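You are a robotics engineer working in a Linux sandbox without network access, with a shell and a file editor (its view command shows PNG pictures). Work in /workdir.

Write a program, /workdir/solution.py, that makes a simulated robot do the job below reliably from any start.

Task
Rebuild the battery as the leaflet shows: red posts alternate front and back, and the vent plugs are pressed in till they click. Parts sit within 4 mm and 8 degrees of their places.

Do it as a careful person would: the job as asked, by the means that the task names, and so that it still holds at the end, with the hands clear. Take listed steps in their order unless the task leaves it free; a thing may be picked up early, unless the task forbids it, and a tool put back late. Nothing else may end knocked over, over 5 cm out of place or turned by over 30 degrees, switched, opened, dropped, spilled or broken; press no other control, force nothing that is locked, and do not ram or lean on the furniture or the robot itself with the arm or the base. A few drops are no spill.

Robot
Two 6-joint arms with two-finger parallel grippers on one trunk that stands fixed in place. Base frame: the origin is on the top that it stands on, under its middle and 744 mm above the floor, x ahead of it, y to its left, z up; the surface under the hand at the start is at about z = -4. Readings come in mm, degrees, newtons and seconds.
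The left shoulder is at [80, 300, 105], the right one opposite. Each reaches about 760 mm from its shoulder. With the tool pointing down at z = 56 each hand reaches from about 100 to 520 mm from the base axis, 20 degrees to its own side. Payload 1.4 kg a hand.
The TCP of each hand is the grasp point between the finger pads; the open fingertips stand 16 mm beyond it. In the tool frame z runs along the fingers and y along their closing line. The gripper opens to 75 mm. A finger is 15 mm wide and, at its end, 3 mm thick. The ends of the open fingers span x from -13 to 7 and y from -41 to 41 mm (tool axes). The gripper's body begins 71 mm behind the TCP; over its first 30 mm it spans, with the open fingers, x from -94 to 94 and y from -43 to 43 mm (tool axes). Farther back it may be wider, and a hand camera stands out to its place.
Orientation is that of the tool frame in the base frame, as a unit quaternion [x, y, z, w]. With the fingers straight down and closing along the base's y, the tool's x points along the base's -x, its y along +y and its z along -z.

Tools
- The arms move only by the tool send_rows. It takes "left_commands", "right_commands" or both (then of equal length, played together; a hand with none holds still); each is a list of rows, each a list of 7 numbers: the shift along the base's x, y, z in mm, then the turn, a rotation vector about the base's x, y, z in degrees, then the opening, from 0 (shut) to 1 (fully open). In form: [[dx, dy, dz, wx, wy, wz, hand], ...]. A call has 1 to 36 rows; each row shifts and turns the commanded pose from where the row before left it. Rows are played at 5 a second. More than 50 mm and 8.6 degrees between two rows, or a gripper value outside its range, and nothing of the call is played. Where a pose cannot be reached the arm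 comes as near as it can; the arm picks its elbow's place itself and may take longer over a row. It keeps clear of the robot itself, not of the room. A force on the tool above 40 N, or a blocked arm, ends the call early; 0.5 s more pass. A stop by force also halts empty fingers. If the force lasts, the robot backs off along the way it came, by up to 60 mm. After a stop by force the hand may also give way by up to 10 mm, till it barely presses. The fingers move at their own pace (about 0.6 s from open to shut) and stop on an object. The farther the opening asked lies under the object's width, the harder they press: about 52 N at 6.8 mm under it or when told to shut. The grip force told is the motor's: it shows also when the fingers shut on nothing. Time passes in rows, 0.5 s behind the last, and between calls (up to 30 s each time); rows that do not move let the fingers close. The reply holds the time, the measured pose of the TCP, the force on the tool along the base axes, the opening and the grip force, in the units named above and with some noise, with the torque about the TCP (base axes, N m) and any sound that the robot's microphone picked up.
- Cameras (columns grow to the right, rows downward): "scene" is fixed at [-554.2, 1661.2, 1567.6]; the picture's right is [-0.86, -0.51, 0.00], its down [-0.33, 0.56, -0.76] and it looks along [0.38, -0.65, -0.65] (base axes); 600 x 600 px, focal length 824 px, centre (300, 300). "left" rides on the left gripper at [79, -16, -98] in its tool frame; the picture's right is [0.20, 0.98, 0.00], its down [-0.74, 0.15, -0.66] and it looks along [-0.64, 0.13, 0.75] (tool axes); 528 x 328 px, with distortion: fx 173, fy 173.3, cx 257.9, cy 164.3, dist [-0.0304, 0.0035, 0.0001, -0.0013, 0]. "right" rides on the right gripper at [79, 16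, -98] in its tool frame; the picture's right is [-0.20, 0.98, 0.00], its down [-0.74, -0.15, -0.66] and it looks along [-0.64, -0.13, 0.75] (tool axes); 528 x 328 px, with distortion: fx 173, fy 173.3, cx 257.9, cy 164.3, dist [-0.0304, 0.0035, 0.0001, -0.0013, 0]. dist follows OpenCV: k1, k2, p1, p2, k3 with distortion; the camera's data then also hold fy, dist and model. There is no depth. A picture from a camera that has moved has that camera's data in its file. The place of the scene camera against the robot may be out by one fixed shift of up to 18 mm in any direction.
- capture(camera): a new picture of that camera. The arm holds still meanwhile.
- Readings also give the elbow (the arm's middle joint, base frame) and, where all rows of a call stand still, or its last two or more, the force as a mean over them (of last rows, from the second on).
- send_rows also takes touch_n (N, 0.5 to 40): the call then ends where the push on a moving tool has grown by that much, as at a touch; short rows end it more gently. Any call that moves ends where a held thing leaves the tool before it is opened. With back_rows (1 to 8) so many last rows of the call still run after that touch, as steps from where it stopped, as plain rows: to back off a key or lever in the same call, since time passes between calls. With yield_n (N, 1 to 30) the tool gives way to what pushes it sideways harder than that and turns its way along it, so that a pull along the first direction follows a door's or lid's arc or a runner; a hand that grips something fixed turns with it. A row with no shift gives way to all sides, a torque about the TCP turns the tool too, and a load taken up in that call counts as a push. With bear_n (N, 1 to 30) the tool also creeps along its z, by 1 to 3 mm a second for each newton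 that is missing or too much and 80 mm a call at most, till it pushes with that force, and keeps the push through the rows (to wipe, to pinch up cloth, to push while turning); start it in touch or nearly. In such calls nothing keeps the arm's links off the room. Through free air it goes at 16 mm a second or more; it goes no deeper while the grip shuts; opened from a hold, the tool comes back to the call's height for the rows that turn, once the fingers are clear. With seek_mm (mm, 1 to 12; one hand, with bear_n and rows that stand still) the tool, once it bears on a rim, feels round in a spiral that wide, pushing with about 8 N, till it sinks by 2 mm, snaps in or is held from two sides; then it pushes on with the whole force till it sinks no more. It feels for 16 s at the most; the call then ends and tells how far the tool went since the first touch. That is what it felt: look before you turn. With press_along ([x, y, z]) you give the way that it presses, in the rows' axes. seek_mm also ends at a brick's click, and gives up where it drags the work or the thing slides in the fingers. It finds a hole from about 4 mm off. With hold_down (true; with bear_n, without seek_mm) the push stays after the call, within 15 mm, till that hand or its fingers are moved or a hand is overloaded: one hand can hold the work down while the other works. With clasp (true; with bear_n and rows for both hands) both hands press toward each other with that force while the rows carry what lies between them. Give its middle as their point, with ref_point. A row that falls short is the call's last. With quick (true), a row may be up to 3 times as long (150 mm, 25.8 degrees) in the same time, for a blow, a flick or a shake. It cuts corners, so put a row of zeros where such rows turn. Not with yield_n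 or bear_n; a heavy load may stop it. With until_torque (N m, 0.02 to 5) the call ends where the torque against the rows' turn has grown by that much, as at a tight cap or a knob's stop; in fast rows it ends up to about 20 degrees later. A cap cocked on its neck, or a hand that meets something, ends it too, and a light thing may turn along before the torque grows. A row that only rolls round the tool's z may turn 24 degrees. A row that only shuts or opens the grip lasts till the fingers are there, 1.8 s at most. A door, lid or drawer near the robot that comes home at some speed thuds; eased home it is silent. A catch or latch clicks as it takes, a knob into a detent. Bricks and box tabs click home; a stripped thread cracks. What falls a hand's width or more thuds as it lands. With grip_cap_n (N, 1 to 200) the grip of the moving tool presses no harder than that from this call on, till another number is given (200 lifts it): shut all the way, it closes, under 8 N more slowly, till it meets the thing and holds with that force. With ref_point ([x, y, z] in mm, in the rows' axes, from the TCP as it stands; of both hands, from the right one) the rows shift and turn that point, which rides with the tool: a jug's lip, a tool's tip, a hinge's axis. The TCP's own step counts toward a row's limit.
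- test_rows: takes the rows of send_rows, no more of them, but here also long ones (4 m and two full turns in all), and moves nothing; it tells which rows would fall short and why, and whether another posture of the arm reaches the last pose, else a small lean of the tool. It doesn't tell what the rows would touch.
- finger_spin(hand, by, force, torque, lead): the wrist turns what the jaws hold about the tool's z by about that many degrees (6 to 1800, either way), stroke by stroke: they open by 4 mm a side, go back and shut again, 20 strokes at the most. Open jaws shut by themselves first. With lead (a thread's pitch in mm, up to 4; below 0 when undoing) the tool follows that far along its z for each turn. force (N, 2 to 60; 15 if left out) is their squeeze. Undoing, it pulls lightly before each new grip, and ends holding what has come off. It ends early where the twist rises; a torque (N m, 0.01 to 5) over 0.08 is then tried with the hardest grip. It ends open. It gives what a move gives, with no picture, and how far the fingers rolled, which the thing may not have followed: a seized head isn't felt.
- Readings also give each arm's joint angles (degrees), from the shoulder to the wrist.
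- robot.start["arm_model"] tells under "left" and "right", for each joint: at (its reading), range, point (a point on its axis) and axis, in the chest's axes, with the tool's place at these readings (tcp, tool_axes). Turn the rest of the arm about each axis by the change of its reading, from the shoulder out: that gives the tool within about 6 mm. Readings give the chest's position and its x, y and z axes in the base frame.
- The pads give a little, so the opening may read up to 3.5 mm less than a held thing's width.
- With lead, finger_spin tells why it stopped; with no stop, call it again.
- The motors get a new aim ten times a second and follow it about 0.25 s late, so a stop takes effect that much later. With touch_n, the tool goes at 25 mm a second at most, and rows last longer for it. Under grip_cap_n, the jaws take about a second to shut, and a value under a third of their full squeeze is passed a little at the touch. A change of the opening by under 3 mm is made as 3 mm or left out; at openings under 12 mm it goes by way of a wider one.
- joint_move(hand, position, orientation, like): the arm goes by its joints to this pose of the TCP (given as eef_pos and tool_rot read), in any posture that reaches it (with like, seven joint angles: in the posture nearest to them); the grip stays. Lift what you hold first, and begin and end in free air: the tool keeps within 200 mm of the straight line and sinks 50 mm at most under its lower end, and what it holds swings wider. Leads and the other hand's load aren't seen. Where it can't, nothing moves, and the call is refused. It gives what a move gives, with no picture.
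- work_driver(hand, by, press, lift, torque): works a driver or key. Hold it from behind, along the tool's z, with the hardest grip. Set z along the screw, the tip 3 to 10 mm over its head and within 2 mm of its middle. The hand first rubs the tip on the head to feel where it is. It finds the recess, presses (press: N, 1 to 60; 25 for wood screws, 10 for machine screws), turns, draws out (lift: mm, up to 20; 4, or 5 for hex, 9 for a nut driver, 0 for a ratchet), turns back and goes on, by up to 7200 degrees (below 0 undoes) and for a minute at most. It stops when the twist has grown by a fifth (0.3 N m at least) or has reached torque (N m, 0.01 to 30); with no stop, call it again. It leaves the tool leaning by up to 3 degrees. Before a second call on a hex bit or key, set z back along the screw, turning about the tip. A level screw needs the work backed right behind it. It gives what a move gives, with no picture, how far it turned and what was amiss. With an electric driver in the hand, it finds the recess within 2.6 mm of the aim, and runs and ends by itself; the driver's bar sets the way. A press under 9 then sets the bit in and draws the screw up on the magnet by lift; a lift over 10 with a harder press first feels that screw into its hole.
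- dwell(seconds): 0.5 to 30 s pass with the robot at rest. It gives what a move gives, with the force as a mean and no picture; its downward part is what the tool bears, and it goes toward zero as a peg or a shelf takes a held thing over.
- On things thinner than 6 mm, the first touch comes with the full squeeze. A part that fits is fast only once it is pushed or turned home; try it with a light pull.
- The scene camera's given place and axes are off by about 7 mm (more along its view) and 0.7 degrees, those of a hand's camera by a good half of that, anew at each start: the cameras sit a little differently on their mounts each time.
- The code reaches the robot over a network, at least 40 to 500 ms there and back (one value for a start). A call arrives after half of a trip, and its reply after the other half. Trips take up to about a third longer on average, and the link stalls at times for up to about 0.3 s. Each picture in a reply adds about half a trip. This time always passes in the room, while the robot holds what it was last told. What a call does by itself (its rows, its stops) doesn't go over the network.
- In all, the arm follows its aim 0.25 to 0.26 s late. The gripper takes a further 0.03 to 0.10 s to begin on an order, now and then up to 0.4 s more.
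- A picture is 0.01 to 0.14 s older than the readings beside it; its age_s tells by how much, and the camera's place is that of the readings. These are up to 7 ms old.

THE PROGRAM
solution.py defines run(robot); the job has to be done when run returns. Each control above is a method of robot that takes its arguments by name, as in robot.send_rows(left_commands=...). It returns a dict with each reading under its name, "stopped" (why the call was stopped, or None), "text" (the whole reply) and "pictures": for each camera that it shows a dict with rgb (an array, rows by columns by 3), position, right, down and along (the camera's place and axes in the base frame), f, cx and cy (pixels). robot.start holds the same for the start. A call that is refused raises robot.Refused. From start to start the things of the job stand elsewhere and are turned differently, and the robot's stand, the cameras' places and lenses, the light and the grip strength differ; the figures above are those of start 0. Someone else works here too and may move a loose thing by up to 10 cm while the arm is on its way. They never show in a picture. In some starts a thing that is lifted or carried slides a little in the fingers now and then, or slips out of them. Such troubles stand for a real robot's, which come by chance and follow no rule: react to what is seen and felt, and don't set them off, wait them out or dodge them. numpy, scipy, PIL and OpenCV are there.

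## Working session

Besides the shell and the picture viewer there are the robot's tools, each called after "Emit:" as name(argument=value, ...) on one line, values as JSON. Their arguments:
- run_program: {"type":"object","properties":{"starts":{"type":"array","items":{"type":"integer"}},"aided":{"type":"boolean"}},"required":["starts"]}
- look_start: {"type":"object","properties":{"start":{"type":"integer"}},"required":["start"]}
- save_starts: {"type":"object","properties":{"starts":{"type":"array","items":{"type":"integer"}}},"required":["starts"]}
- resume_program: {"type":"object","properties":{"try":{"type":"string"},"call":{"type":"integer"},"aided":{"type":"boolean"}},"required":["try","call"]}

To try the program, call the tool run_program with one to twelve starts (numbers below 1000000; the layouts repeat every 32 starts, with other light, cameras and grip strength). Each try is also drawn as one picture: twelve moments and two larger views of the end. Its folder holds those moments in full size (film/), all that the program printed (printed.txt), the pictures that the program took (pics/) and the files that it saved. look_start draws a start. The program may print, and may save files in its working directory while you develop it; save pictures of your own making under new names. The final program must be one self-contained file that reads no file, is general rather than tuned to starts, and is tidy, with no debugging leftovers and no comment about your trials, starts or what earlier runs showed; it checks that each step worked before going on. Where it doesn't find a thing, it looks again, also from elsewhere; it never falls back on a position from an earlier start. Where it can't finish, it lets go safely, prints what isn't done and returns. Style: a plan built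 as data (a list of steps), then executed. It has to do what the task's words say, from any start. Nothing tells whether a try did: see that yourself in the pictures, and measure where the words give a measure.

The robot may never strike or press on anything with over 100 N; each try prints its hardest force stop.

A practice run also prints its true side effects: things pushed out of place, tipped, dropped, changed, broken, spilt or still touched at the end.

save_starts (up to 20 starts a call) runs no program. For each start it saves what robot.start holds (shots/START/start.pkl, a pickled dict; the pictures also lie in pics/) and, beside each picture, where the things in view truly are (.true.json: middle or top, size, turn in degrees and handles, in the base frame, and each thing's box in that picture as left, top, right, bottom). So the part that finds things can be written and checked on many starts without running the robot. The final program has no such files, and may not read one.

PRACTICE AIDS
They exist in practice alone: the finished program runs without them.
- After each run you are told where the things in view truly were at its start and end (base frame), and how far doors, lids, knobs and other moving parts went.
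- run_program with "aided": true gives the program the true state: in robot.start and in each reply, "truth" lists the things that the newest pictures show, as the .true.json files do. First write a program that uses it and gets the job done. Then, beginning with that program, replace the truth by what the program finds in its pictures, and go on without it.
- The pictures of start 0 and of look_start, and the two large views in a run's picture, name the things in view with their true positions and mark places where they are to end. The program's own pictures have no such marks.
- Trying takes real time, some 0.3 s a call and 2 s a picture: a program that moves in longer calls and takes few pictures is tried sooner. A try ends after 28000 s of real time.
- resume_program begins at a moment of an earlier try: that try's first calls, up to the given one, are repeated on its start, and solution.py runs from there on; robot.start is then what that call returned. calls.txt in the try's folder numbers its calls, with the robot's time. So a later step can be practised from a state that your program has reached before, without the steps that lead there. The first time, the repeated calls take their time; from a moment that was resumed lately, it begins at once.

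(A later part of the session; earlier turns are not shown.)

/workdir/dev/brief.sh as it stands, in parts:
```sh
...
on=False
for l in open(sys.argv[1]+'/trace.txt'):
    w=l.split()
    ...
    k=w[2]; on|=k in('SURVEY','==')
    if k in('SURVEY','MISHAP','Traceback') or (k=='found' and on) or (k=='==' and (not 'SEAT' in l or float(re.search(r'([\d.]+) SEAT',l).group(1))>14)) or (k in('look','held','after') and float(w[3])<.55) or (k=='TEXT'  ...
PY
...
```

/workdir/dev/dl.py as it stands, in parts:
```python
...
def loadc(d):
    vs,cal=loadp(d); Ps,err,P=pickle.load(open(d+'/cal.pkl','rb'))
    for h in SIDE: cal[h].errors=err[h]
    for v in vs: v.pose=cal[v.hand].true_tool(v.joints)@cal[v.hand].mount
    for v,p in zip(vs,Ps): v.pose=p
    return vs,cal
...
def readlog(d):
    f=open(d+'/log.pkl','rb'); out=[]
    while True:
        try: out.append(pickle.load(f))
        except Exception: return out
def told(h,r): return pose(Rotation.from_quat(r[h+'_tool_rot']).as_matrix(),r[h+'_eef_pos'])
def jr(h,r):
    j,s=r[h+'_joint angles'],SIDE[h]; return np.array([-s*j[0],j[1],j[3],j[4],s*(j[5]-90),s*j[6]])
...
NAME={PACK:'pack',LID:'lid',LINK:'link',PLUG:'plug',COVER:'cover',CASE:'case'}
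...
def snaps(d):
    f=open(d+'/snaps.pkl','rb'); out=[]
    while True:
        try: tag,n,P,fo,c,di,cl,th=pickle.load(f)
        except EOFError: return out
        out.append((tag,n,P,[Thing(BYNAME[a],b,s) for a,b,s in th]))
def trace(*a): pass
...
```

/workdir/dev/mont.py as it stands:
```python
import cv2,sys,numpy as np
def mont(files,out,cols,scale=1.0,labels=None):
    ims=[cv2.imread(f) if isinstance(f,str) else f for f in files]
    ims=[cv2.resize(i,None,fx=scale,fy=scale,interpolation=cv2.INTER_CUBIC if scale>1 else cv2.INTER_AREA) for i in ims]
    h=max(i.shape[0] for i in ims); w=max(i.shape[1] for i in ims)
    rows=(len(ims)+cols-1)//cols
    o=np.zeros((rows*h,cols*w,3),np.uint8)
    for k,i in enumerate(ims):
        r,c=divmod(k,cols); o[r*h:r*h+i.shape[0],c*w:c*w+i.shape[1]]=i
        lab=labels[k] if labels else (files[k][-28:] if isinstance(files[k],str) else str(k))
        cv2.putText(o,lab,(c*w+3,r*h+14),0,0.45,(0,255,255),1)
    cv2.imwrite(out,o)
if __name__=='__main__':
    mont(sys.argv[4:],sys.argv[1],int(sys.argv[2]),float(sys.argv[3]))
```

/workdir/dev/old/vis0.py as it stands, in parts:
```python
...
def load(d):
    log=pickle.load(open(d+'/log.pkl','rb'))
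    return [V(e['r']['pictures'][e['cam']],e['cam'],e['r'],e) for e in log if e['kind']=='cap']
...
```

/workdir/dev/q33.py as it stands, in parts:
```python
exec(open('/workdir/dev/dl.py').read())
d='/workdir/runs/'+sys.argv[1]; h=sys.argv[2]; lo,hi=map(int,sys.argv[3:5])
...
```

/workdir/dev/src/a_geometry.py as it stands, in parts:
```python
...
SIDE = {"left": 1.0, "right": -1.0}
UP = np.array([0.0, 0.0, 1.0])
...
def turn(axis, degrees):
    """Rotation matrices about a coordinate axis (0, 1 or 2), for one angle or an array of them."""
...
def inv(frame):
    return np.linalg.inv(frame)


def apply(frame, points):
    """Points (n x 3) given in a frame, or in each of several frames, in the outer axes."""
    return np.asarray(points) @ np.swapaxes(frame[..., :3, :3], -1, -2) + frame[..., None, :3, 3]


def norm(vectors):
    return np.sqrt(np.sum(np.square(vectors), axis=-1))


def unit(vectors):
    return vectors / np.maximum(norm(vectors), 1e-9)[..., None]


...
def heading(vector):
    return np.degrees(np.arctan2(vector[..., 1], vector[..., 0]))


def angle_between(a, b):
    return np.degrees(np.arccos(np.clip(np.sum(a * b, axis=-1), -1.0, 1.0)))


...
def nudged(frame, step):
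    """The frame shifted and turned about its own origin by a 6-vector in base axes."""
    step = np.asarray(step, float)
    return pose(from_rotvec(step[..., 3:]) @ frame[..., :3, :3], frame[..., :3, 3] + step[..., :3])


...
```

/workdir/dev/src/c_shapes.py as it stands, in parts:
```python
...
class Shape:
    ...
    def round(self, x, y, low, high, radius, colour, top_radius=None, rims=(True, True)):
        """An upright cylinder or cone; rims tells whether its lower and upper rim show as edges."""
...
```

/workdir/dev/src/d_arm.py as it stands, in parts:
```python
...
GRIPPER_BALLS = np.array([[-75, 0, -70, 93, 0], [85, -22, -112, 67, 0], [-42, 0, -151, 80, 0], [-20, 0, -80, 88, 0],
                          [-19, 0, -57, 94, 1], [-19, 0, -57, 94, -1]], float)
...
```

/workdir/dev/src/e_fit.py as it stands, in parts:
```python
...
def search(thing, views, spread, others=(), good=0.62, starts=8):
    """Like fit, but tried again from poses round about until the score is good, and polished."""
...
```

```bash
cd /workdir/dev; cat > q34.py <<'E'
exec(open('/workdir/dev/dl.py').read())
# believed against true offset of the held part from its seat
def states(d):
    f=open(d+'/state.pkl','rb'); out=[]
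    while True:
        try: out.append(pickle.load(f))
        except EOFError: return out
kind=sys.argv[1]; ALL=[]
for d in sorted(sum((glob.glob('/workdir/runs/%s*'%r) for r in sys.argv[2:]),[])):
    L=readlog(d); caps=[(kw,r) for n,kw,r in L if n=='capture']; S={(t,n):(P,th) for t,n,P,th in snaps(d)}
    G=pickle.load(open(d+'/cal.pkl','rb'))[2] if os.path.exists(d+'/cal.pkl') else np.eye(4)
    lid=[p for n,p,sc,f,fx in states(d)[-1][3] if n=='lid' and fx]
    if not lid: continue
    lines=open(d+'/trace.txt').read().splitlines(); print(d)
    for i,l in enumerate(lines):
        w=l.split()
        if len(w)>3 and w[2]=='held' and lines[i+1].split()[2]=='base':
            n=int(w[0].split('/')[1]); P,(t,)=S['held',n]
            if NAME[t.shape]!=kind: continue
            diff=np.array(re.search(r'\[(.*?)\]',lines[i+1]).group(1).split(),float); seen=nudged(lid[0],diff)
            kw,r=caps[n-1]; tr=r['truth']; TL=[x for x in tr if 'lid' in x['name']]; TP=[x for x in tr if kind in x['name']]
            if not TL or not TP: continue
            tp=min(TP,key=lambda x:norm(np.array(x['centre'])-apply(G,[t.place])[0])); tl=TL[0]
            yaw=heading((G@seen)[:3,0]); ty=yaw+(tl['yaw']-yaw+45)%90-45
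            true=turn(2,-ty)@(np.array(tp['centre'])-tl['centre']); 
            loc=apply(inv(seen),[t.place])[0]; seatz={'plug':22,'link':15.5,'cover':20.5}[kind]
            g=apply(seen,[[loc[0],loc[1],seatz]])[0]; yl=heading(seen[:3,0]); bel=np.array([loc[0],loc[1],seatz])+turn(2,-yl)@(t.place-g)
            e=true-bel; v=turn(2,-yl)@(t.place-P[:3,3]); u=unit(v*[1,1,0]); low=next(x for x in lines[i:] if 'lowered' in x or 'MISHAP' in x)
            row=[e@u,np.cross(u,e)[2],e[2]]; ALL.append(row)
            print('  ',n,kw['camera'][0],'err along/across/z',np.round(row,1),'elev %.0f'%(angle_between(unit(v),UP)-90),w[3],lines[i+1].split()[3],'dz %.1f'%diff[2],re.sub(r'\s+',' ',low.split('lowered')[-1])[7:24])
A=np.array(ALL); print(A.mean(0),A.std(0))
E
python3 q34.py plug 022 023 | cut -c1-110 | awk 'NR<=200' | head -90
```

```text
/workdir/runs/022_start2
   119 r err along/across/z [-0.6  1.   1.3] elev 41 0.69 0.81 dz 0.1 [ 0.7 -0.5 0.5 -0
   121 r err along/across/z [-0.7  0.2 -0.3] elev 41 0.73 0.79 dz -0.2 [-0.6 0.7 2.1 0.1
   123 r err along/across/z [-1.4 -0.6  1.2] elev 48 0.83 0.77 dz -0.1 [ 0.4 0.4 0.9 -0.
   125 r err along/across/z [ -7.9  31.3 -19. ] elev 48 0.75 0.75 dz -0.2 [ 1.1 -0.3 1.2 0.
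   127 r err along/across/z [-10.4  61.  -16.6] elev 49 0.75 0.70 dz -0.2 [ 0.6 -0.5 1.2 -0
   129 r err along/across/z [-14.1  86.4 -17.5] elev 49 0.75 0.67 dz -0.0 [ 0.4 0.4 0.7 -0.
/workdir/runs/022_start6
   119 r err along/across/z [-0.  -0.1 -0.5] elev 55 0.80 0.83 dz -0.1 [-0.5 0.7 1.9 -0.
   121 r err along/across/z [ 0.3 -1.2  1. ] elev 56 0.89 0.71 dz 0.0 [ 0.0 -0.1 1.1 0.
   123 r err along/across/z [ 0.8 -0.8  0.2] elev 56 0.79 0.78 dz -0.1 [-0.1 0.8 2.1 0.2
   125 r err along/across/z [ -3.3  29.  -19.3] elev 55 0.78 0.78 dz 0.0 [-0.4 1.0 1.7 0.1
   127 r err along/across/z [-11.7  56.8 -18.3] elev 55 0.78 0.75 dz 0.1 [ 0.3 -0.1 0.4 0.
   129 r err along/across/z [-13.8  87.3 -17.7] elev 56 0.82 0.71 dz -0.0 [ 0.2 0.1 1.0 0.1
/workdir/runs/022_start8
   127 r err along/across/z [0.9 0.1 0.6] elev 41 0.78 0.79 dz 0.5 [ 0.8 0.0 1.0 0.1
   129 r err along/across/z [ 0.9  0.1 -0.6] elev 61 0.93 0.61 dz -0.1 [-0.3 1.3 1.8 0.2
   131 r err along/across/z [-0.4  0.1  0.8] elev 48 0.77 0.73 dz -0.2 [ 0.2 0.3 1.5 0.0
   133 r err along/across/z [ -2.1  31.5 -17.6] elev 48 0.78 0.72 dz 0.3 [ 0.4 -0.4 0.9 0.
   135 r err along/across/z [-11.5  58.3 -16.7] elev 46 0.72 0.72 dz -0.0 [ 0.9 0.8 0.6 -0.
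   137 r err along/across/z [-11.7  86.1 -16.2] elev 48 0.74 0.67 dz 0.2 [-0.1 0.7 0.7 0.0
/workdir/runs/023_start10
   112 l err along/across/z [0.1 1.3 0.1] elev 61 0.84 0.83 dz -0.4 [ 1.8 0.1 9.2 -0.
   113 l err along/across/z [0.2 1.2 0.5] elev 61 0.84 0.81 dz -0.5 [ 1.6 0.3 9.1 -0.
   114 l err along/across/z [-0.3 -0.1  0.1] elev 60 0.84 0.80 dz -0.5 [ 1.5 -0.3 9.3 -0
   115 l err along/across/z [ 0.  -0.3  0.7] elev 60 0.85 0.80 dz -0.5 [ 2.0 0.1 8.8 0.0
   118 l err along/across/z [-1.1  0.1  1.2] elev 54 0.79 0.82 dz -0.4 [ 0.5 -0.8 1.2 -0
   120 l err along/across/z [-1.1 -0.8  1.3] elev 48 0.74 0.82 dz -0.3 [-0.3 0.5 7.8 0.1
   121 l err along/across/z [-0.2 -0.1  2. ] elev 49 0.76 0.82 dz -0.3 [ 0.1 0.3 0.9 -0.
   123 l err along/across/z [  6.4  25.4 -18.8] elev 48 0.74 0.79 dz -0.3 [ 1.1 0.5 0.9 0.1
   125 l err along/across/z [ 11.7  54.8 -18.7] elev 48 0.75 0.76 dz -0.3 [ 1.4 -0.5 0.7 -0
   127 l err along/across/z [-0.9 -0.9  3.1] elev 68 0.85 0.76 dz -0.5 [-0.9 1.1 1.4 0.0
   128 l err along/across/z [-0.6 -0.8  3.4] elev 68 0.84 0.76 dz -0.8 [ 1.3 -0.9 6.4 -0
   129 l err along/across/z [-0.9 -0.5  3.6] elev 67 0.87 0.75 dz -0.5 [ 0.2 -0.5 1.0 0.
   147 l err along/across/z [ 15.4  21.5 -15.1] elev 79 0.71 0.55 dz -0.9 [ 0.8 0.3 1.9 -0.
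/workdir/runs/023_start14
   113 l err along/across/z [-1.6 -0.2  1.2] elev 41 0.62 0.78 dz -0.6 [ 0.7 -0.2 0.4 -0
   115 l err along/across/z [-1.6 -0.4  1.6] elev 48 0.66 0.76 dz -0.7 [ 0.1 0.1 7.4 -0.
   116 l err along/across/z [-2.5 -0.5  1.9] elev 50 0.67 0.78 dz -0.9 [ 0.2 -0.4 7.1 -0
   117 l err along/across/z [-2.  -0.7  2.5] elev 50 0.70 0.78 dz -0.5 [-0.6 -0.3 6.3 -0
   118 l err along/across/z [-2.7 -1.3  3. ] elev 50 0.70 0.78 dz -0.6 [-0.5 0.3 6.4 -0.
   138 l err along/across/z [ -9.2 -27.3 -18.1] elev 71 0.81 0.76 dz -0.7 [ 0.1 -0.3 -0.1 -
   140 r err along/across/z [ 33.8  49.  -17.1] elev 32 0.88 0.80 dz 0.6 [-0.0 -0.1 1.6 0.
   142 r err along/across/z [ 49.   74.  -15.7] elev 32 0.87 0.77 dz 0.4 [ 0.6 -0.4 1.8 0.
   189 l err along/across/z [-0.4  0.5  0.5] elev 70 0.76 0.67 dz -0.7 [ 0.4 -0.2 1.3 -0
   191 l err along/across/z [1.5 2.1 4.4] elev 71 0.56 0.62 dz -0.9 [-0.3 0.9 3.5 -0.
   192 l err along/across/z [2.2 3.6 5.5] elev 77 0.60 0.58 dz -0.7 [-0.2 -0.1 1.8 -0
   193 l err along/across/z [2.1 2.6 6.9] elev 81 0.62 0.58 dz -1.0 [ 0.7 -0.2 2.5 -0
   194 l err along/across/z [2.5 3.  7.6] elev 82 0.64 0.58 dz -1.1 [-0.0 -0.7 0.9 -0
/workdir/runs/023_start15
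   147 r err along/across/z [-0.5 -0.2 -0.4] elev 42 0.72 0.81 dz -0.5 [ 0.0 -0.4 1.6 0.
   149 r err along/across/z [-0.3 -0.4  0.4] elev 49 0.79 0.78 dz -0.7 [ 0.1 0.4 1.6 -0.
   151 r err along/across/z [-1.1  0.1  0.5] elev 49 0.78 0.73 dz -0.7 [ 0.7 -0.4 1.2 0.
   153 r err along/across/z [ -4.1  30.4 -21.3] elev 50 0.74 0.73 dz -0.8 [ 1.1 -0.8 0.9 -0
   155 r err along/across/z [-10.3  58.4 -19.1] elev 49 0.81 0.68 dz -0.7 [ 0.7 0.3 8.5 0.3
   156 r err along/across/z [-10.   55.7 -19.4] elev 51 0.77 0.69 dz -0.6 [ 0.6 0.6 8.7 0.5
   157 r err along/across/z [-11.6  56.9 -19.3] elev 51 0.76 0.71 dz -0.6 [-0.3 0.5 8.7 0.4
   158 r err along/across/z [ -8.7  56.7 -20.6] elev 50 0.77 0.69 dz -0.6 [-0.9 0.9 8.6 0.3
   161 r err along/across/z [ -9.9  57.2 -19.1] elev 50 0.79 0.68 dz -0.7 [ 0.9 -0.1 0.9 0.
   163 r err along/across/z [ 86.6  -4.7 -20. ] elev 77 0.81 0.54 dz -1.7 [ 0.6 -0.5 1.7 0.
/workdir/runs/023_start18
   525 l err along/across/z [-0.4 -0.2 -0.1] elev 69 0.92 0.79 dz -0.2 [-0.4 0.5 1.3 -0.
   527 l err along/across/z [-0.9 -0.3  0.2] elev 48 0.79 0.79 dz -0.1 [-0.1 0.6 1.5 0.1
   529 l err along/across/z [-2.1 -0.5  1.9] elev 48 0.69 0.77 dz -0.1 [ 1.6 0.8 0.8 0.2
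   531 l err along/across/z [  4.6  28.7 -19.4] elev 48 0.74 0.72 dz -0.1 [-1.0 -0.7 8.1 0.
   532 l err along/across/z [  5.1  27.6 -18.8] elev 49 0.69 0.73 dz 0.0 [-0.5 0.2 1.1 0.0
   534 l err along/across/z [ 10.8  55.7 -19.2] elev 48 0.70 0.68 dz -0.3 [ 0.5 0.4 1.0 -0.
   536 l err along/across/z [ 17.2  83.3 -19.8] elev 48 0.81 0.63 dz -0.2 [0.6 0.1 1.5 0.1 
/workdir/runs/023_start9
   130 l err along/across/z [ 0.1 -0.4  0.3] elev 55 0.73 0.84 dz -0.2 [ 0.0 0.4 2.7 -0.
   132 l err along/across/z [ 0.3 -0.   0.4] elev 54 0.83 0.86 dz -0.2 [-0.3 0.2 2.0 0.0
   134 l err along/across/z [ 0.2 -0.8  0.7] elev 54 0.82 0.79 dz -0.2 [ 0.5 -0.5 1.5 0.
   136 l err along/across/z [  5.7  29.3 -18.3] elev 54 0.84 0.78 dz -0.4 [-0.4 0.6 1.9 0.1
   138 l err along/across/z [ 12.7  59.6 -18.2] elev 54 0.80 0.75 dz 0.0 [ 0.2 0.4 1.3 -0.
   140 l err along/across/z [ 20.2  87.  -18.4] elev 54 0.82 0.72 dz -0.1 [ 0.1 -0.1 1.4 0.
[ 1.74 21.06 -7.09] [14.43 29.8  10.03]
```

```bash
cd /workdir/runs; grep "/11[2-5] " 023_start10/trace.txt | cut -c1-150; echo; grep "/15[5-8] " 023_start15/trace.txt | cut -c1-150
```

```text
345/112 t579  held 0.84 [ 0.1  1.2 -0.5  1.0  0.2  0.3] T[-0.7 -0.2  0.3] t0/0 16.30
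345/112 t579  base 0.83 [ 1.9 -1.1 -0.4 -0.0  0.1  0.3]
346/112 t582    settle [ 0.5 -0.7  1.2  0.1 -0.2 -0.2] [-0.2 -0.1 -0.2  0.1  0.1 -0.0]
347/112 t584    settle [ 0.3 -1.3  0.1 -0.1 -0.1  0.1] [-0.2 -0.0 -0.0 -0.1 -0.1  0.3]
348/112 t586    settle [-0.1  1.2 -0.3  0.1  0.1  0.2] [ 0.2  0.1 -0.1  0.1  0.1 -0.0]
349/112 t589  lowered -1.00 [ 1.8  0.1  9.2 -0.1 -1.3 -0.2]
350/112 t591    settle [-0.4 -0.5  0.3  0.1 -0.0  0.1] [-0.2 -0.0 -0.0  0.1  0.1  0.3]
351/113 t591  held 0.84 [-0.1  0.0  0.1  0.6  0.0  0.2] T[-0.9 -0.1  0.8] t1/0 16.30
351/113 t591  base 0.81 [ 1.8 -1.2 -0.5  0.0  0.2  0.2]
352/113 t594    settle [-0.4 -0.1  0.9  0.1 -0.0  0.0] [-0.1 -0.1 -0.1  0.2  0.1  0.1]
353/113 t596  lowered -1.00 [ 1.6  0.3  9.1 -0.1 -1.1 -0.1]
354/113 t599    settle [ 0.3 -0.3 -0.0  0.1  0.1  0.2] [-0.1  0.3 -0.3  0.2  0.1  0.3]
355/114 t599  held 0.84 [-0.1 -0.0  0.1  0.2  0.1  0.1] T[-1.2  0.3  0.5] t2/0 16.30
355/114 t599  base 0.80 [ 1.9 -1.3 -0.5 -0.1  0.1  0.3]
356/114 t601    settle [-0.6 -0.3  0.2  0.0 -0.0  0.2] [-0.1 -0.1  0.1  0.0  0.0  0.3]
357/114 t604  lowered -1.00 [ 1.5 -0.3  9.3 -0.0 -1.3 -0.1]
358/114 t606    settle [-0.7  0.2  0.5  0.0 -0.0  0.0] [ 0.0 -0.2  0.1  0.1  0.0  0.0]
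359/115 t606  held 0.85 [-0.1 -0.0  0.1  0.2 -0.1  0.1] T[-1.3  0.6  1.0] t2/0 16.30
359/115 t606  base 0.80 [ 1.6 -1.8 -0.5  0.0  0.2  0.1]
360/115 t608    settle [ 0.6 -0.6  0.0 -0.0 -0.0  0.2] [-0.1  0.2 -0.2  0.0  0.0  0.3]
361/115 t611    settle [-0.1 -0.4  0.4 -0.1 -0.1 -0.1] [-0.0 -0.1  0.0  0.0 -0.1 -0.1]
362/115 t614  lowered -1.00 [ 2.0  0.1  8.8  0.0 -1.1 -0.1]
362/115 t614 MISHAP it doesn't go in
365/115 t621    settle [-0.5  1.6  0.9  0.1  0.3  0.0] [ 0.2 -0.0 -0.1  0.5 -0.1 -0.2]

527/155 t918  held 0.81 [ 0.9 -0.5 -0.4  0.9 -1.0 -0.3]  16.30
527/155 t918  base 0.68 [-0.8  1.4 -0.7 -0.0  0.1  0.5]
528/155 t921    settle [ 0.5 -1.5  1.0  0.1  0.2  0.1] [-0.3  0.1 -0.3  0.4  0.2  0.4]
529/155 t923    settle [ 0.5 -0.2  0.4  0.2  0.0  0.1] [-0.1  0.0 -0.1  0.0  0.2  0.2]
530/155 t926  lowered -1.00 [ 0.7  0.3  8.5  0.3 -0.7  0.1]
531/155 t928    settle [-1.4 -0.8  0.8 -0.0 -0.1 -0.0] [ 0.0 -0.5  0.4 -0.0 -0.1 -0.1]
532/156 t928  held 0.77 [ 0.1 -0.0 -0.2  0.1 -0.4 -0.0] T[-14.8  54.1 -18.5] t0/0 16.30
532/156 t928  base 0.69 [-0.1  0.7 -0.6  0.1  0.1  0.5]
533/156 t930    settle [-0.9 -1.1 -0.4 -0.2  0.0 -0.2] [-0.0 -0.2  0.3 -0.0 -0.2 -0.1]
534/156 t932    settle [ 1.1  1.3  1.7  0.3 -0.3  0.1] [ 0.1  0.0 -0.4  0.0  0.1  0.0]
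535/156 t935    settle [ 0.5  0.1  1.4  0.1 -0.3 -0.0] [ 0.0 -0.2 -0.1 -0.0 -0.1 -0.0]
536/156 t938  lowered -1.00 [ 0.6  0.6  8.7  0.5 -1.0  0.2]
537/156 t940    settle [-1.6 -1.0  0.7  0.1  0.2 -0.0] [-0.1 -0.3  0.3  0.2  0.2  0.1]
538/157 t940  held 0.76 [-0.0 -0.1  0.1  0.2  0.4 -0.1] T[-16.3  54.6 -18.4] t0/0 16.30
538/157 t940  base 0.71 [-0.3  1.3 -0.6 -0.0  0.1  0.5]
539/157 t942    settle [-0.7 -0.2  1.0  0.2  0.1 -0.0] [-0.1 -0.2 -0.0  0.1  0.2  0.0]
540/157 t944    settle [ 0.3  0.6  0.1 -0.0 -0.1 -0.0] [ 0.1  0.1 -0.1 -0.0 -0.1 -0.1]
541/157 t947  lowered -1.00 [-0.3  0.5  8.7  0.4 -0.8  0.0]
542/157 t949    settle [ 0.6 -0.1 -0.4 -0.1  0.0 -0.2] [-0.0  0.2 -0.1  0.0 -0.1 -0.1]
543/158 t949  held 0.77 [-0.0  0.1  0.0 -0.0 -0.0  0.0] T[-13.8  54.5 -19.7] t0/0 16.30
543/158 t949  base 0.69 [-0.5  1.3 -0.6  0.1  0.1  0.5]
544/158 t952    settle [ 0.2 -0.5  0.3 -0.0 -0.1 -0.1] [-0.1 -0.0 -0.0  0.0 -0.1 -0.1]
545/158 t954  lowered -1.00 [-0.9  0.9  8.6  0.3 -0.6  0.3]
545/158 t954 MISHAP it doesn't go in
548/158 t962    settle [ 0.2 -0.7 -2.1 -0.0  0.3 -0.1] [ 0.0  0.4 -0.1 -0.1 -0.2 -0.1]
```

```bash
cd /workdir/dev; cat src/f_scene.py
```

```text
# --------------------------------------------------------------------------------------------------
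# Finding the parts and the obstacles
# --------------------------------------------------------------------------------------------------


class Votes:
    """For each small cube of space over an area: the share of the views that show each colour there."""

    CELL, REACH = 3.0, 450.0

    def __init__(self, views, area, top, known=()):
        self.corner = np.append(area[0], self.CELL / 2)
        self.size = np.append(np.ceil((area[1] - area[0]) / self.CELL), top / self.CELL).astype(int)
        packed = np.zeros(self.size[::-1], np.uint64)
        for view in views[-85:]:
            self._add(view, view.clear & ~silhouette(view, known), packed)
        self.percent = packed[..., None].view(np.uint8)
        self.seen = self.percent[..., ANY] // 3
        for layer in self.percent:
            layer[:] = 100.0 * layer / np.maximum(layer[..., ANY:], 9)
            layer[..., ANY] -= np.minimum(layer[..., GREEN] + layer[..., WOOD], layer[..., ANY])
        self.places = np.mgrid[:self.size[0], :self.size[1]].T * self.CELL + area[0]
        bare = ndimage.binary_opening(self.percent[1, ..., GREEN] + self.percent[1, ..., WOOD] > 55, iterations=2)
        in_reach = np.min([norm(self.places - arm_base(hand)[:2]) for hand in SIDE], 0) < 780.0
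        self.worth_a_look = (ndimage.distance_transform_edt(~bare) * self.CELL < 90.0) & in_reach
        self.floor = np.zeros(bare.shape)
        for case in (thing for thing in known if thing.shape is CASE):
            local = (self.places - case.place[:2]) @ case.pose[:2, :2]
            self.floor[(np.abs(local) < CASE.high[:2]).all(-1)] = CASE_HEIGHT + 5.0

    def _add(self, view, clear, packed):
        """Adds up to three votes a colour; the eight counts of a cube are the bytes of one number."""
        height, width = view.clear.shape
        lens = np.array([[view.focal[0], 0, width / 2 + 12], [0, view.focal[1], height / 2], [0, 0, 1]])
        camera = lens @ inv(view.pose)[:3]
        u, v = np.meshgrid(np.arange(width + 24.0), np.arange(height))
        rays = np.stack([u, v, 1 + 0 * u], -1) @ inv(camera[:, :3]).T
        pixels = view.project(view.pose[:3, 3] + rays).astype(np.float32)
        classes = colour_classes(cv2.remap(view.rgb, pixels, None, cv2.INTER_LINEAR), view.light)
        classes[..., GREY] *= 1.0 - np.maximum(classes[..., WHITE], 0.6 * classes[..., BLACK])
        classes[..., ANY] = 1.0
        usable = cv2.remap(clear, pixels, None, cv2.INTER_NEAREST) * (rays[..., 2] < -0.1)
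        ballots = np.ascontiguousarray((3 * classes + 0.5).astype(np.uint8) * usable[..., None]).view(np.float64)
        low, high = (np.clip(self.index(view.pose[:3, 3] + way), 0, self.size) for way in (-self.REACH, self.REACH))
        for level in range(min(self.size[2], self.index(view.pose[:3, 3])[2] - 5) if (high > low).all() else 0):
            origin = np.append(self.corner + self.CELL * np.array([low[0], low[1], level]), 1.0)
            packed[level, low[1]:high[1], low[0]:high[0]] += cv2.warpPerspective(
                ballots, np.column_stack([self.CELL * camera[:, :2], camera @ origin]), (high - low)[:2].tolist(),
                flags=cv2.INTER_NEAREST | cv2.WARP_INVERSE_MAP).view(np.uint64)

    def index(self, points):
        return np.round((points - self.corner) / self.CELL).astype(int)

    def cubes(self, points):
        return np.clip(self.index(points), 0, self.size - 1) @ self.percent.strides[2::-1]

    def blobs(self, colour, width, top, least):
        """Places, clearest first, where a patch of the colour about so wide stands out below the top."""
        cells = 2 * round(width / self.CELL / 2) - 1
        share = self.percent[:round((top + self.floor.max()) / self.CELL), :, :, colour].astype(np.int16)
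        contrast = np.array([cv2.blur(layer, (cells, cells)) - cv2.blur(layer, (3 * cells + 4,) * 2) for layer in 10 * share])
        contrast = ndimage.uniform_filter1d(contrast, 3, axis=0)
        peaks = (contrast == ndimage.maximum_filter(contrast, (9, cells + 2, cells + 2))) & (contrast > 1000 * least)
        heights = self.CELL * np.arange(len(peaks))[:, None, None]
        peaks &= self.worth_a_look & (heights >= self.floor) & (heights < self.floor + top)
        found = []
        for place in (np.argwhere(peaks)[:, ::-1] * self.CELL + self.corner)[np.argsort(-contrast[peaks])]:
            if all(norm(place - other) > 0.8 * width for other in found):
                found.append(place)
        return found

    def likeness(self, shape, poses, probes):
        """How well, at each pose, the colours end where the shape's skin is."""
        colours = np.where(probes[:, 6] == BLACK, ANY, probes[:, 6]).astype(int)
        points, normals = apply(poses, probes[:, :3]), probes[:, 3:6] @ poses[:, :3, :3].transpose(0, 2, 1)
        weights = ramp(normals[..., 2], -0.7, -0.3) / np.bincount(colours)[colours] ** 0.8
        inside, outside = self.cubes(points - 1.5 * normals), self.cubes(points + 5.0 * normals)
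        percent = self.percent.ravel()
        contrast = 0.01 * percent[inside + colours] - 0.003 * percent[outside + colours] - 0.004 * percent[outside + ANY]
        column, row, _ = np.clip(self.index(poses[:, :3, 3]), 0, self.size - 1).T
        lowest = points[..., 2].min(1) - self.floor[row, column]
        return np.sum(contrast * weights, 1) / weights.sum(1) - 0.03 * np.maximum(np.abs(lowest - 9.0) - 10.0, 0.0)


@dataclass(frozen=True)
class Kind:
    """A kind of part: a mark by which it is spotted, and the ways in which it can rest."""
    name: str
    count: int
    colour: int
    mark: tuple
    mark_width: float
    mark_top: float
    rests: tuple
    lean: float


STANDING, ON_FACE, ON_SIDE = (np.eye(3),), tuple(turn(1, [90.0, -90.0, 50.0, -50.0])), tuple(turn(0, [90.0, -90.0]))
ANY_WAY_UP = tuple(turn(0, [0.0, 180.0, 90.0, 50.0, 135.0]))
KINDS = {
    CASE: Kind("case", 1, BLACK, (0.0, 0.0, 0.0), 70.0, 100.0, STANDING, 0.0),
    LID: Kind("lid", 1, GREY, (0.0, 0.0, -3.0), 70.0, 45.0, STANDING, 5.0),
    PACK: Kind("plate pack", 6, RED, (0.0, POST_OFFSET, 19.0), 12.0, 105.0, STANDING + ON_FACE + ON_SIDE, 12.0),
    PLUG: Kind("vent plug", 6, YELLOW, (0.0, 0.0, 3.0), 14.0, 60.0, ANY_WAY_UP, 6.0),
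    COVER: Kind("plus cover", 1, RED, (0.0, 0.0, 0.0), 14.0, 60.0, ANY_WAY_UP, 6.0),
    LINK: Kind("link", 5, GREY, (0.0, 0.0, 0.0), 12.0, 30.0, STANDING + ON_SIDE[:1], 4.0),
}


def likely_poses(votes, shape, mark_place):
    """For each way of resting, the pose with its mark near this place that suits the votes best."""
    kind, chance = KINDS[shape], np.random.default_rng(0)
    rarity = np.bincount(shape.skin[:, 6].astype(int))[shape.skin[:, 6].astype(int)] ** -0.6
    probes = shape.skin[chance.choice(len(rarity), min(len(rarity), 130), False, rarity / rarity.sum())]
    spread = np.array([0.3 * kind.mark_width] * 2 + [4.0, kind.lean, kind.lean, 12.0])
    if shape is CASE:
        spread[2], mark_place = 0.0, np.append(mark_place[:2], CASE_HEIGHT)
    found = []
    for rest in kind.rests:
        marks = pose(turn(2, np.arange(0.0, 360.0, 10.0)) @ rest, mark_place)
        for scale in (1.0, 1.0, 0.7, 0.45, 0.25, 0.12):
            marks = np.vstack([marks, nudged(marks[np.arange(100) % len(marks)], scale * spread * chance.normal(size=(100, 6)))])
            poses = marks @ shift(*-np.array(kind.mark))
            scores = votes.likeness(shape, poses, probes)
            marks = marks[np.argsort(-scores)[:round(10 * scale)]]
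            if scores.max() < 0.15 and shape is not CASE:
                break
        found.append(Thing(shape, poses[np.argmax(scores)], scores.max()))
    return found


def nearest_views(views, place, count, things=()):
    """The nearest views that show the place, from as different directions as may be."""
    views = [view for view in views if in_sight(view, place[None], things)[0]]
    sights = np.array([view.pose[:3, 3] - place for view in views]).reshape(-1, 3)
    cost, chosen = norm(sights), []
    for _ in range(min(count, len(views))):
        best = np.argmin(cost)
        chosen.append(views[best])
        cost = cost + 150.0 * ramp(-angle_between(unit(sights), unit(sights[best])), -25.0, 0.0)
        cost[best] = np.inf
    return chosen


def refined(thing, views, others, doubt=1.0):
    """The thing fitted to the views, coarsely and then finely, and scored by its edges and colours."""
    lean = KINDS[thing.shape].lean
    spread = np.array([3.0, 3.0, 3.0 + 0.04 * thing.shape.radius, 0.6 * lean, 0.6 * lean, 6.0])
    if thing.shape is CASE:
        spread[2:5] = 0.01
    for share in (doubt, 0.5):
        thing = fit(thing, views, share * spread, others)
    sunk = -apply(thing.pose, thing.shape.skin[:, :3])[:, 2].min()
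    thing.score *= min(1.0, 0.3 + colour_match(thing, views, others)) * (1.0 - 0.3 * ramp(sunk, 1.5, 6.0))
    return thing


def upended(thing):
    """The same plug or cover, the other way up."""
    middle = shift(z=4.2 * (thing.shape is PLUG))
    return Thing(thing.shape, thing.pose @ middle @ pose(turn(0, 180.0)) @ inv(middle), thing.score)


def hollowness(cover, views, others):
    """How surely the cover's lower end looks open (above 0) or closed: whether its middle is darker than its rim."""
    spokes, evidence = turn(2, np.arange(0.0, 360.0, 30.0))[..., 0], 0.0
    points = apply(cover.pose, np.vstack([2.5 * spokes, 7.0 * spokes]) - 10.6 * UP)
    for view in views:
        sight = view.pose[:3, 3] - points[0]
        if unit(sight) @ -cover.pose[:3, 2] > 0.3 and in_sight(view, points, others).all():
            middle, rim = np.median(np.log(sample(view.rgb, view.project(points))[:, 0] + 6.0).reshape(2, -1), 1)
            evidence += (rim - middle - 0.1) * (sight @ cover.pose[:3, 2] / norm(sight) ** 2) ** 2
    return evidence


def right_way_up(thing, views, others):
    """A plug or cover as fitted, or upended if that suits the views better."""
    if thing.shape is COVER:
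        return max(thing, upended(thing), key=lambda cover: hollowness(cover, views, others))
    if thing.shape is PLUG:
        other = refined(upended(thing), views, others, 0.5)
        return other if other.score > refined(thing, views, others, 0.5).score + 0.04 else thing
    return thing


def overlap(a, b):
    """Whether one thing's middle lies in the other."""
    return any(one.shape.distance(apply(inv(one.pose), [other.place]))[0] < 4.0 for one, other in ((a, b), (b, a)))


def find_parts(votes, views, shape, count, known):
    """Up to count parts of this shape that the views show, the surest first, apart from the known things."""
    kind = KINDS[shape]
    guesses = [likely_poses(votes, shape, place) for place in votes.blobs(kind.colour, kind.mark_width, kind.mark_top, 0.2)[:120]]
    guesses = sorted((guess for each in guesses for guess in each if guess.score > max(g.score for g in each) - 0.15),
                     key=lambda guess: -guess.score)
    tried, found, spots = [], [], 0
    for guess in guesses:
        alike = [other for other in tried if norm(other.place - guess.place) < 0.6 * shape.radius]
        if len(alike) >= 5 or (not alike and spots >= count + 4) or any(overlap(guess, other) for other in known):
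            continue
        spots += not alike
        tried.append(guess)
        found.append(refined(guess, nearest_views(views, guess.place, 8, known), known))
        found[-1].lk = guess.score  #DEV
    kept = []
    for thing in sorted(found, key=lambda thing: -thing.score):
        if thing.score > 0.3 and not any(overlap(thing, other) for other in known + kept):
            kept.append(right_way_up(thing, nearest_views(views, thing.place, 12, known), known))
    return kept[:count + 2]


def wall_behind(votes):
    """The direction in which the wall lies, and how far off: the bench's far edge."""
    bench = ndimage.binary_opening(votes.percent[0, ..., GREEN] > 55, iterations=3)
    edge = votes.places[bench & ~np.roll(bench, -1, 1)]
    ways = turn(2, np.arange(-25.0, 25.1, 0.25))[:, :2, 0]
    counts = np.array([np.histogram(edge @ way, np.arange(640.0, 820.0, 2.0))[0] for way in ways], float)
    best, step = np.unravel_index(np.argmax(ndimage.gaussian_filter1d(counts, 1.0)), counts.shape)
    return ways[best], 642.0 + 2.0 * step


def leaflet_heights(votes):
    """The height of the wall and of the leaflets that lean back before it, at each of the votes' places."""
    backward, far = wall_behind(votes)
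    axes = np.array([backward, [-backward[1], backward[0]]])
    first = np.array([far - 264.0, -1200.0])
    grid = np.moveaxis(np.mgrid[:100, :800], 0, -1) * votes.CELL + first
    bare = np.uint8(votes.percent[0, ..., GREEN] + votes.percent[0, ..., WOOD] > 25)
    cubes = (grid @ axes - votes.corner[:2]) / votes.CELL
    solid = 1 - sample(cv2.medianBlur(bare, 3), cubes, cv2.INTER_NEAREST)
    solid[:22] &= sample(votes.seen[0], cubes[:22], cv2.INTER_NEAREST) >= 2
    solid[32:] = ndimage.binary_closing(solid[45:80].mean(0) > 0.7, np.ones(9))
    solid = cv2.morphologyEx(cv2.morphologyEx(solid, cv2.MORPH_OPEN, np.ones((3, 9))), cv2.MORPH_CLOSE, np.ones((25, 1)))
    solid = cv2.morphologyEx(solid, cv2.MORPH_OPEN, np.ones((41, 41)))
    heights = np.float32(np.minimum(2.2 * votes.CELL * np.cumsum(solid, 0), 290.0))
    local = (votes.places @ axes.T - first) / votes.CELL
    return np.where(votes.places @ backward > far + 5.0, 999.0, sample(heights, local[..., ::-1], cv2.INTER_NEAREST))


def obstacle_heights(votes):
    """The height of everything but the known parts, at each of the votes' places."""
    heights, rising = np.zeros(votes.places.shape[:2], np.float32), True
    for level, (percent, seen) in enumerate(zip(votes.percent, votes.seen)):
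        bare = 0.01 * percent[..., GREEN] + 0.01 * percent[..., WOOD] * (level > 1)
        rising = rising & (bare * seen < np.maximum(1.4, 0.22 * seen)) & (seen >= 2)
        heights += votes.CELL * rising
    heights, leaflets = ndimage.grey_opening(heights, (2, 2)), leaflet_heights(votes)
    heights[ndimage.binary_dilation(leaflets > 0)] = 0.0
    heights[(votes.places[..., 0] < 60.0) & (norm(votes.places) > 60.0)] = 0.0
    # Seen from above, a small flat thing looks like a mound: it is only as high as it is near its rim.
    labels = ndimage.label(heights > 12.0)[0]
    rim = ndimage.distance_transform_cdt(labels > 0) == 3
    for thing in (labels == label for label in np.unique(labels[rim])):
        if thing.sum() < 1500 and votes.percent[2, ..., RED][thing].mean() < 25:
            heights[thing] = np.minimum(heights[thing], np.percentile(heights[rim & thing], 25))
    wood = ndimage.binary_opening((votes.percent[2, ..., WOOD] > 60) & (leaflets == 0))
    pieces = ndimage.label(wood)[0]
    heights[wood & (np.bincount(pieces.ravel())[pieces] < 150)] = 13.0
    for hand in SIDE:
        plate = np.abs(votes.places - arm_base(hand)[:2]) < [48.0, 114.0]
        heights[plate.all(-1) & (votes.percent[0, ..., GREEN] < 30)] = 20.0
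        heights[norm(votes.places - arm_base(hand)[:2]) < 36.0] = 75.0
    heights[norm(votes.places - [-12.0, 0.0]) < 36.0] = 999.0
    return np.maximum(heights, leaflets)
```

```bash
cd /workdir/runs; grep -h "robot's body" 0*/trace.txt | wc -l; grep -l "robot's body" 0*/trace.txt; grep "TEXT\|MISHAP\|==" 023_start18/trace.txt | grep -v snap | sed 's/plate pack of cell/pack/; s/  */ /g' | cut -c1-150 | sed -n 1,60p
```

```text
19
015_start0/trace.txt
015_start3/trace.txt
023_start18/trace.txt
97/64 t66 == pack 1 left [164.3 527.5 55.4] w23 tilt 9>9 4.63 SEAT part 0>0
117/68 t140 == pack 2 left [ 35.6 544.4 55.0] w23 tilt 10>9 4.09 SEAT part 0>0
136/72 t172 == pack 3 left [235.7 694.7 63.7] w23 tilt 10>9 4.98 SEAT part 0>0
153/76 t200 == pack 4 left [149.2 448.0 55.2] w23 tilt 0>0 1.92 relay part 0>0
168/79 t225 == pack 4 left [170.0 440.0 54.8] w23 tilt 10>9 4.09 SEAT part 0>0
187/83 t263 == pack 5 left [501.7 725.7 55.7] w23 tilt 49>50 9.25 relay part 0>0
203/86 t293 == pack 5 left [370.0 560.0 54.8] w23 tilt 10>9 4.09 SEAT part 0>0
220/90 t321 == pack 6 left [467.5 613.4 12.2] w59 tilt 40>40 15.82 posts part 89>90
237/93 t355 == pack 6 right [150.0 -40.0 11.4] w59 tilt 40>50 13.54 posts part 90>0
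240/94 t369 == pack 6 right [145.0 -43.5 10.2] w59 tilt 19>70 16.70 posts part 89>0
249/96 t386 MISHAP stopped in row 8 (right hand): the held thing left the tool
281/110 t431 == pack 6 right [ 110.2 -145.9 11.7] w9 tilt 29>59 20.37 posts part 89>0
290/112 t452 TEXT right hand out of reach, approached as far as the arm can: row 6 (row 6: the arm would meet the robot's body; short by 4.0 mm and 3.
290/112 t452 MISHAP the arm fell short
293/112 t455 TEXT right hand out of reach, approached as far as the arm can: row 2 (row 2: the arm would meet the robot's body; short by 11.0 mm and 7
293/112 t455 MISHAP the arm fell short
295/112 t457 TEXT right hand out of reach, approached as far as the arm can: row 1 (row 1: the arm would meet the robot's body; short by 6.0 mm and 1.
295/112 t457 TEXT heard: thud
295/112 t457 MISHAP the arm fell short
330/126 t509 == pack 6 right [ 116.0 -139.7 11.5] w59 tilt 20>70 16.02 posts part 90>0
340/128 t537 MISHAP stopped in row 5 (right hand): the held thing left the tool
374/142 t585 == pack 6 left [ 48.9 -86.4 32.6] w9 tilt 20>45 16.77 posts part 65>0
393/145 t634 == pack 6 left [150.0 40.0 54.8] w23 tilt 10>9 4.09 SEAT part 0>0
411/149 t667 == lid left [479.5 120.2 23.8] w46 tilt 12>9 2.81 SEAT part 7>0
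431/153 t704 == link of cells 1 and 2 left [396.4 365.1 5.6] w45 tilt 0>0 6.73 SEAT part 0>0
448/156 t735 == link of cells 2 and 3 left [377.9 281.2 11.6] w45 tilt 0>0 4.23 SEAT part 0>0
463/159 t762 == link of cells 3 and 4 left [442.7 248.5 11.5] w16 tilt 9>9 6.74 SEAT part 0>0
470/160 t778 MISHAP the fingers don't get round it
501/174 t822 == link of cells 3 and 4 left [442.8 249.1 11.9] w16 tilt 9>9 8.06 SEAT part 0>0
510/175 t842 MISHAP stopped in row 5 (left hand): the held thing left the tool
544/189 t890 == link of cells 3 and 4 left [441.6 252.4 12.1] w16 tilt 0>0 8.68 SEAT part 0>0
563/192 t934 == link of cells 4 and 5 left [ 68.9 171.4 5.5] w16 tilt 29>29 14.58 SEAT part 0>0
564/192 t938 TEXT left hand out of reach, approached as far as the arm can: row 14 (row 14: the arm would meet the robot's body; short by 6.0 mm and 0
564/192 t938 MISHAP the arm fell short
598/206 t990 == link of cells 4 and 5 left [ 69.2 171.2 5.2] w16 tilt 14>0 17.07 SEAT part 0>0
602/207 t1006 TEXT left hand out of reach, approached as far as the arm can: row 1 (row 1: the arm would meet the robot's body; short by 6.0 mm and 0.
602/207 t1006 MISHAP the arm fell short
636/221 t1050 == link of cells 4 and 5 right [ 69.0 171.2 5.3] w16 tilt 14>0 14.35 relay part 0>0
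640/222 t1062 TEXT right hand out of reach, approached as far as the arm can: row 3 (row 3: the arm would meet the robot's body; short by 11.0 mm and 
640/222 t1062 MISHAP the arm fell short
674/236 t1108 == link of cells 4 and 5 left [ 69.1 171.3 5.7] w16 tilt 30>29 25.53 SEAT part 0>0
679/237 t1131 TEXT left hand out of reach, approached as far as the arm can: row 1 (row 1: the arm would meet the robot's body; short by 16.0 mm and 0
679/237 t1131 MISHAP the arm fell short
713/251 t1183 == link of cells 4 and 5 left [174.6 302.8 5.8] w16 tilt 19>19 26.49 SEAT part 0>0
827/318 t1292 == link of cells 5 and 6 left [ 69.5 171.5 5.6] w16 tilt 14>0 27.68 SEAT part 0>0
832/319 t1321 TEXT left hand out of reach, approached as far as the arm can: row 2 (row 2: the arm would meet the robot's body; short by 5.0 mm and 2.
832/319 t1321 MISHAP the arm fell short
866/333 t1363 == link of cells 5 and 6 right [ 69.3 171.4 5.8] w16 tilt 14>0 23.10 relay part 0>0
870/334 t1378 TEXT right hand out of reach, approached as far as the arm can: row 3 (row 3: the arm would meet the robot's body; short by 7.0 mm and 2
870/334 t1378 MISHAP the arm fell short
1003/412 t1512 == link of cells 5 and 6 left [ 69.5 171.5 6.1] w16 tilt 29>29 36.27 SEAT part 0>0
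1007/412 t1549 TEXT left hand out of reach, approached as far as the arm can: row 16 (row 16: the arm would meet the robot's body; short by 4.0 mm and
1007/412 t1549 MISHAP the arm fell short
1040/426 t1600 == link of cells 5 and 6 left [ 69.1 171.4 5.8] w16 tilt 14>0 38.57 SEAT part 0>0
1044/427 t1619 TEXT left hand out of reach, approached as far as the arm can: row 2 (row 2: the arm would meet the robot's body; short by 4.0 mm and 2
1044/427 t1619 MISHAP the arm fell short
1176/505 t1750 == link of cells 5 and 6 right [ 69.3 171.3 5.7] w16 tilt 14>0 34.08 relay part 0>0
1180/506 t1777 TEXT right hand out of reach, approached as far as the arm can: row 3 (row 3: the arm would meet the robot's body; short by 8.0 mm and 
1180/506 t1777 MISHAP the arm fell short
1214/520 t1820 == link of cells 5 and 6 left [ 69.1 171.4 5.5] w16 tilt 14>0 46.74 SEAT part 0>0
```

```bash
cd /workdir/dev; cat > q35.py <<'E'
exec(open('/workdir/dev/dl.py').read())
np.set_printoptions(precision=0)
for d in ('015_start0','015_start3','023_start18'):
    for i,(n,kw,r) in enumerate(readlog('/workdir/runs/'+d)):
        m=re.search(r"(\w+) hand out of reach.*robot's body",r.get('text',''))
        if m:
            h=m.group(1); T=told(h,r); B=apply(T,GRIPPER_BALLS[:,:3]*[1,SIDE[h],1]); print(d[4:],i,h[0],T[:3,3],jr(h,r),'balls',B[0],B[1],B[2],B[4])
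E
python3 q35.py; grep -l test_rows *.py; ls /workdir/shots/18/pics
```

```text
start0 25 l [132. 217.  72.] [-55. -40. 142.  69.  -6. -44.] balls [121. 158. 155.] [125. 325. 165.] [126. 205. 228.] [130. 210. 131.]
start0 26 l [132. 218.  72.] [-55. -40. 142.  69.  -6. -44.] balls [121. 158. 155.] [125. 325. 165.] [126. 205. 228.] [130. 210. 131.]
start3 142 l [177. 280. 103.] [-50. -36. 138.  78.  15. -54.] balls [147. 197. 155.] [152. 348. 225.] [138. 215. 240.] [161. 253. 154.]
start3 144 l [176. 281. 101.] [-50. -36. 138.  78.  15. -54.] balls [146. 198. 153.] [152. 349. 224.] [138. 216. 238.] [161. 254. 152.]
start3 145 l [176. 281. 101.] [-50. -36. 138.  78.  15. -54.] balls [146. 198. 153.] [152. 349. 224.] [138. 216. 238.] [161. 254. 152.]
start3 146 l [176. 281. 101.] [-51. -36. 138.  78.  16. -53.] balls [146. 198. 152.] [151. 348. 224.] [137. 215. 238.] [161. 253. 152.]
start18 290 r [ 70. -97. 151.] [118. -12. 117.  79. -26.  52.] balls [-28. -93. 184.] [  96. -151.  280.] [ -32. -112.  270.] [  28. -102.  195.]
start18 293 r [ 72. -92. 174.] [116. -12. 112.  82. -26.  50.] balls [-24. -84. 209.] [  98. -153.  299.] [ -28. -106.  294.] [ 31. -96. 218.]
start18 295 r [ 72. -91. 174.] [117. -12. 112.  82. -27.  50.] balls [-24. -84. 209.] [  98. -153.  300.] [ -28. -106.  294.] [ 32. -96. 218.]
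start18 564 l [ 64. 172.  64.] [-65. -40. 145.  68. -31. -69.] balls [ 48. 150. 162.] [147. 275. 116.] [101. 195. 214.] [ 76. 179. 122.]
start18 602 l [ 62. 157.  49.] [-65. -18. 140.  74.  -6. 107.] balls [131. 195. 115.] [ 36.  63. 153.] [123. 157. 194.] [ 87. 159. 104.]
start18 640 r [ 69. 160.  57.] [ 82.  44.  60.  66.  13. -27.] balls [125. 208. 129.] [ 25.  81. 167.] [122. 165. 205.] [ 91. 165. 113.]
start18 679 l [ 62. 167.  57.] [-67. -39. 146.  64. -31. -67.] balls [ 47. 144. 156.] [145. 271. 109.] [100. 190. 208.] [ 75. 174. 116.]
start18 832 l [ 61. 155.  45.] [-66. -18. 140.  72.  -6. 108.] balls [130. 193. 111.] [ 35.  61. 149.] [121. 156. 190.] [ 86. 157. 100.]
start18 870 r [ 66. 158.  49.] [ 82.  39.  70.  58.  10. -42.] balls [133. 192. 119.] [  5.  94. 160.] [121. 152. 196.] [ 89. 158. 105.]
start18 1007 l [ 62. 169.  60.] [-67. -40. 146.  65. -30. -66.] balls [ 46. 145. 158.] [144. 273. 112.] [ 99. 191. 210.] [ 74. 175. 118.]
start18 1044 l [ 61. 156.  45.] [-66. -18. 140.  72.  -6. 107.] balls [130. 194. 111.] [ 35.  62. 149.] [121. 156. 190.] [ 86. 158. 100.]
start18 1180 r [ 69. 159.  55.] [ 82.  44.  60.  66.  13. -27.] balls [125. 208. 126.] [ 25.  80. 166.] [123. 165. 202.] [ 91. 164. 111.]
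x4.py
000_left.json
000_left.png
000_left.true.json
000_right.json
000_right.png
000_right.true.json
000_scene.json
000_scene.png
000_scene.true.json
```

View /workdir/shots/18/pics/000_scene.png

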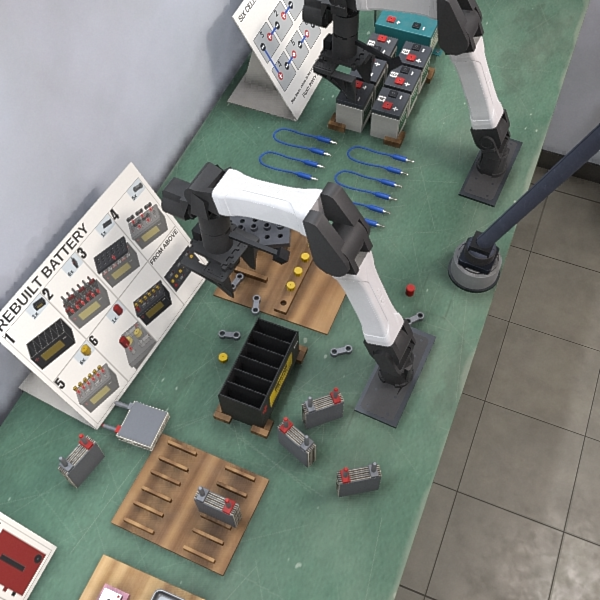

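```bash
cd /workdir/dev; cat x4.py; ls /workdir/runs | tr '\n' ' ' | cut -c1-900; grep -l "tests.pkl\|fold" q*.py
```

```text
LIMIT=3000
def run(robot):
    h='left' if 'start16' in os.getcwd() else 'right'
    a=Arm(robot,h); out=[]; t0=time.time(); a.grip(25.)
    for pitch in (88,82,74,66,58,48,36):
      for lean in (0,12,-12,24,-24,36,-36,48,-48,60,-60):
        for roll in (0,15,-15,30,-30,45,-45,65,-65,90,-90,115,-115):
            sh,el=np.meshgrid(np.arange(-60,75,.1),np.linspace(112,172,32))
            Q=np.stack([0*sh,sh,el,0*sh+pitch,0*sh+lean*SIDE[h],0*sh+roll*SIDE[h]],-1)
            p0=forward(h,Q[:,600])[:,:3,3]-[80,0,105]; z=105+p0[:,2:]*np.cos(np.radians(sh))-p0[:,:1]*np.sin(np.radians(sh))
            ok=np.logical_and.accumulate(z.min(1)<16); q=Q[np.arange(32),np.argmax(z<16,1)][ok]
            if len(q)<3: continue
            path=np.vstack([np.linspace(a.aim,q[0],5)[1:],q]); cm=forward(h,path)
            st=difference(cm,np.concatenate([[a.command],cm[:-1]]))
            try: r=robot.test_rows(**{h+'_commands':np.column_stack([st,np.ones(len(st))/3]).tolist()})
            except robot.Refused as e: r={'text':'REFUSED '+str(e)}
            out.append((h,path,r['text']))
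    pickle.dump(out,open('tests.pkl','wb'))
002_start1 004_start20 005_start20 006_start2 006_start20 006_start29 007_start22 008_start22 009_start16 010_start16 011_start0 011_start1 011_start11 011_start13 011_start17 011_start19 011_start20 011_start22 011_start3 011_start31 011_start5 011_start7 012_start16 013_start16 014_start16 014_start3 014_start5 015_start0 015_start16 015_start3 015_start5 016_start16 016_start3 017_start16 018_start0 018_start22 018_start5 018_start7 019_start1 019_start11 019_start19 019_start22 019_start3 019_start31 019_start5 019_start7 020_start1 020_start11 020_start13 020_start19 020_start3 020_start31 020_start5 020_start7 021_start1 021_start11 021_start19 021_start22 021_start3 021_start31 021_start5 021_start7 022_start2 022_start4 022_start6 022_start8 023_start10 023_start12 023_start14 023_start15 023_start18 023_start9 
q19.py
q21.py
q25.py
q26.py
q28.py
```

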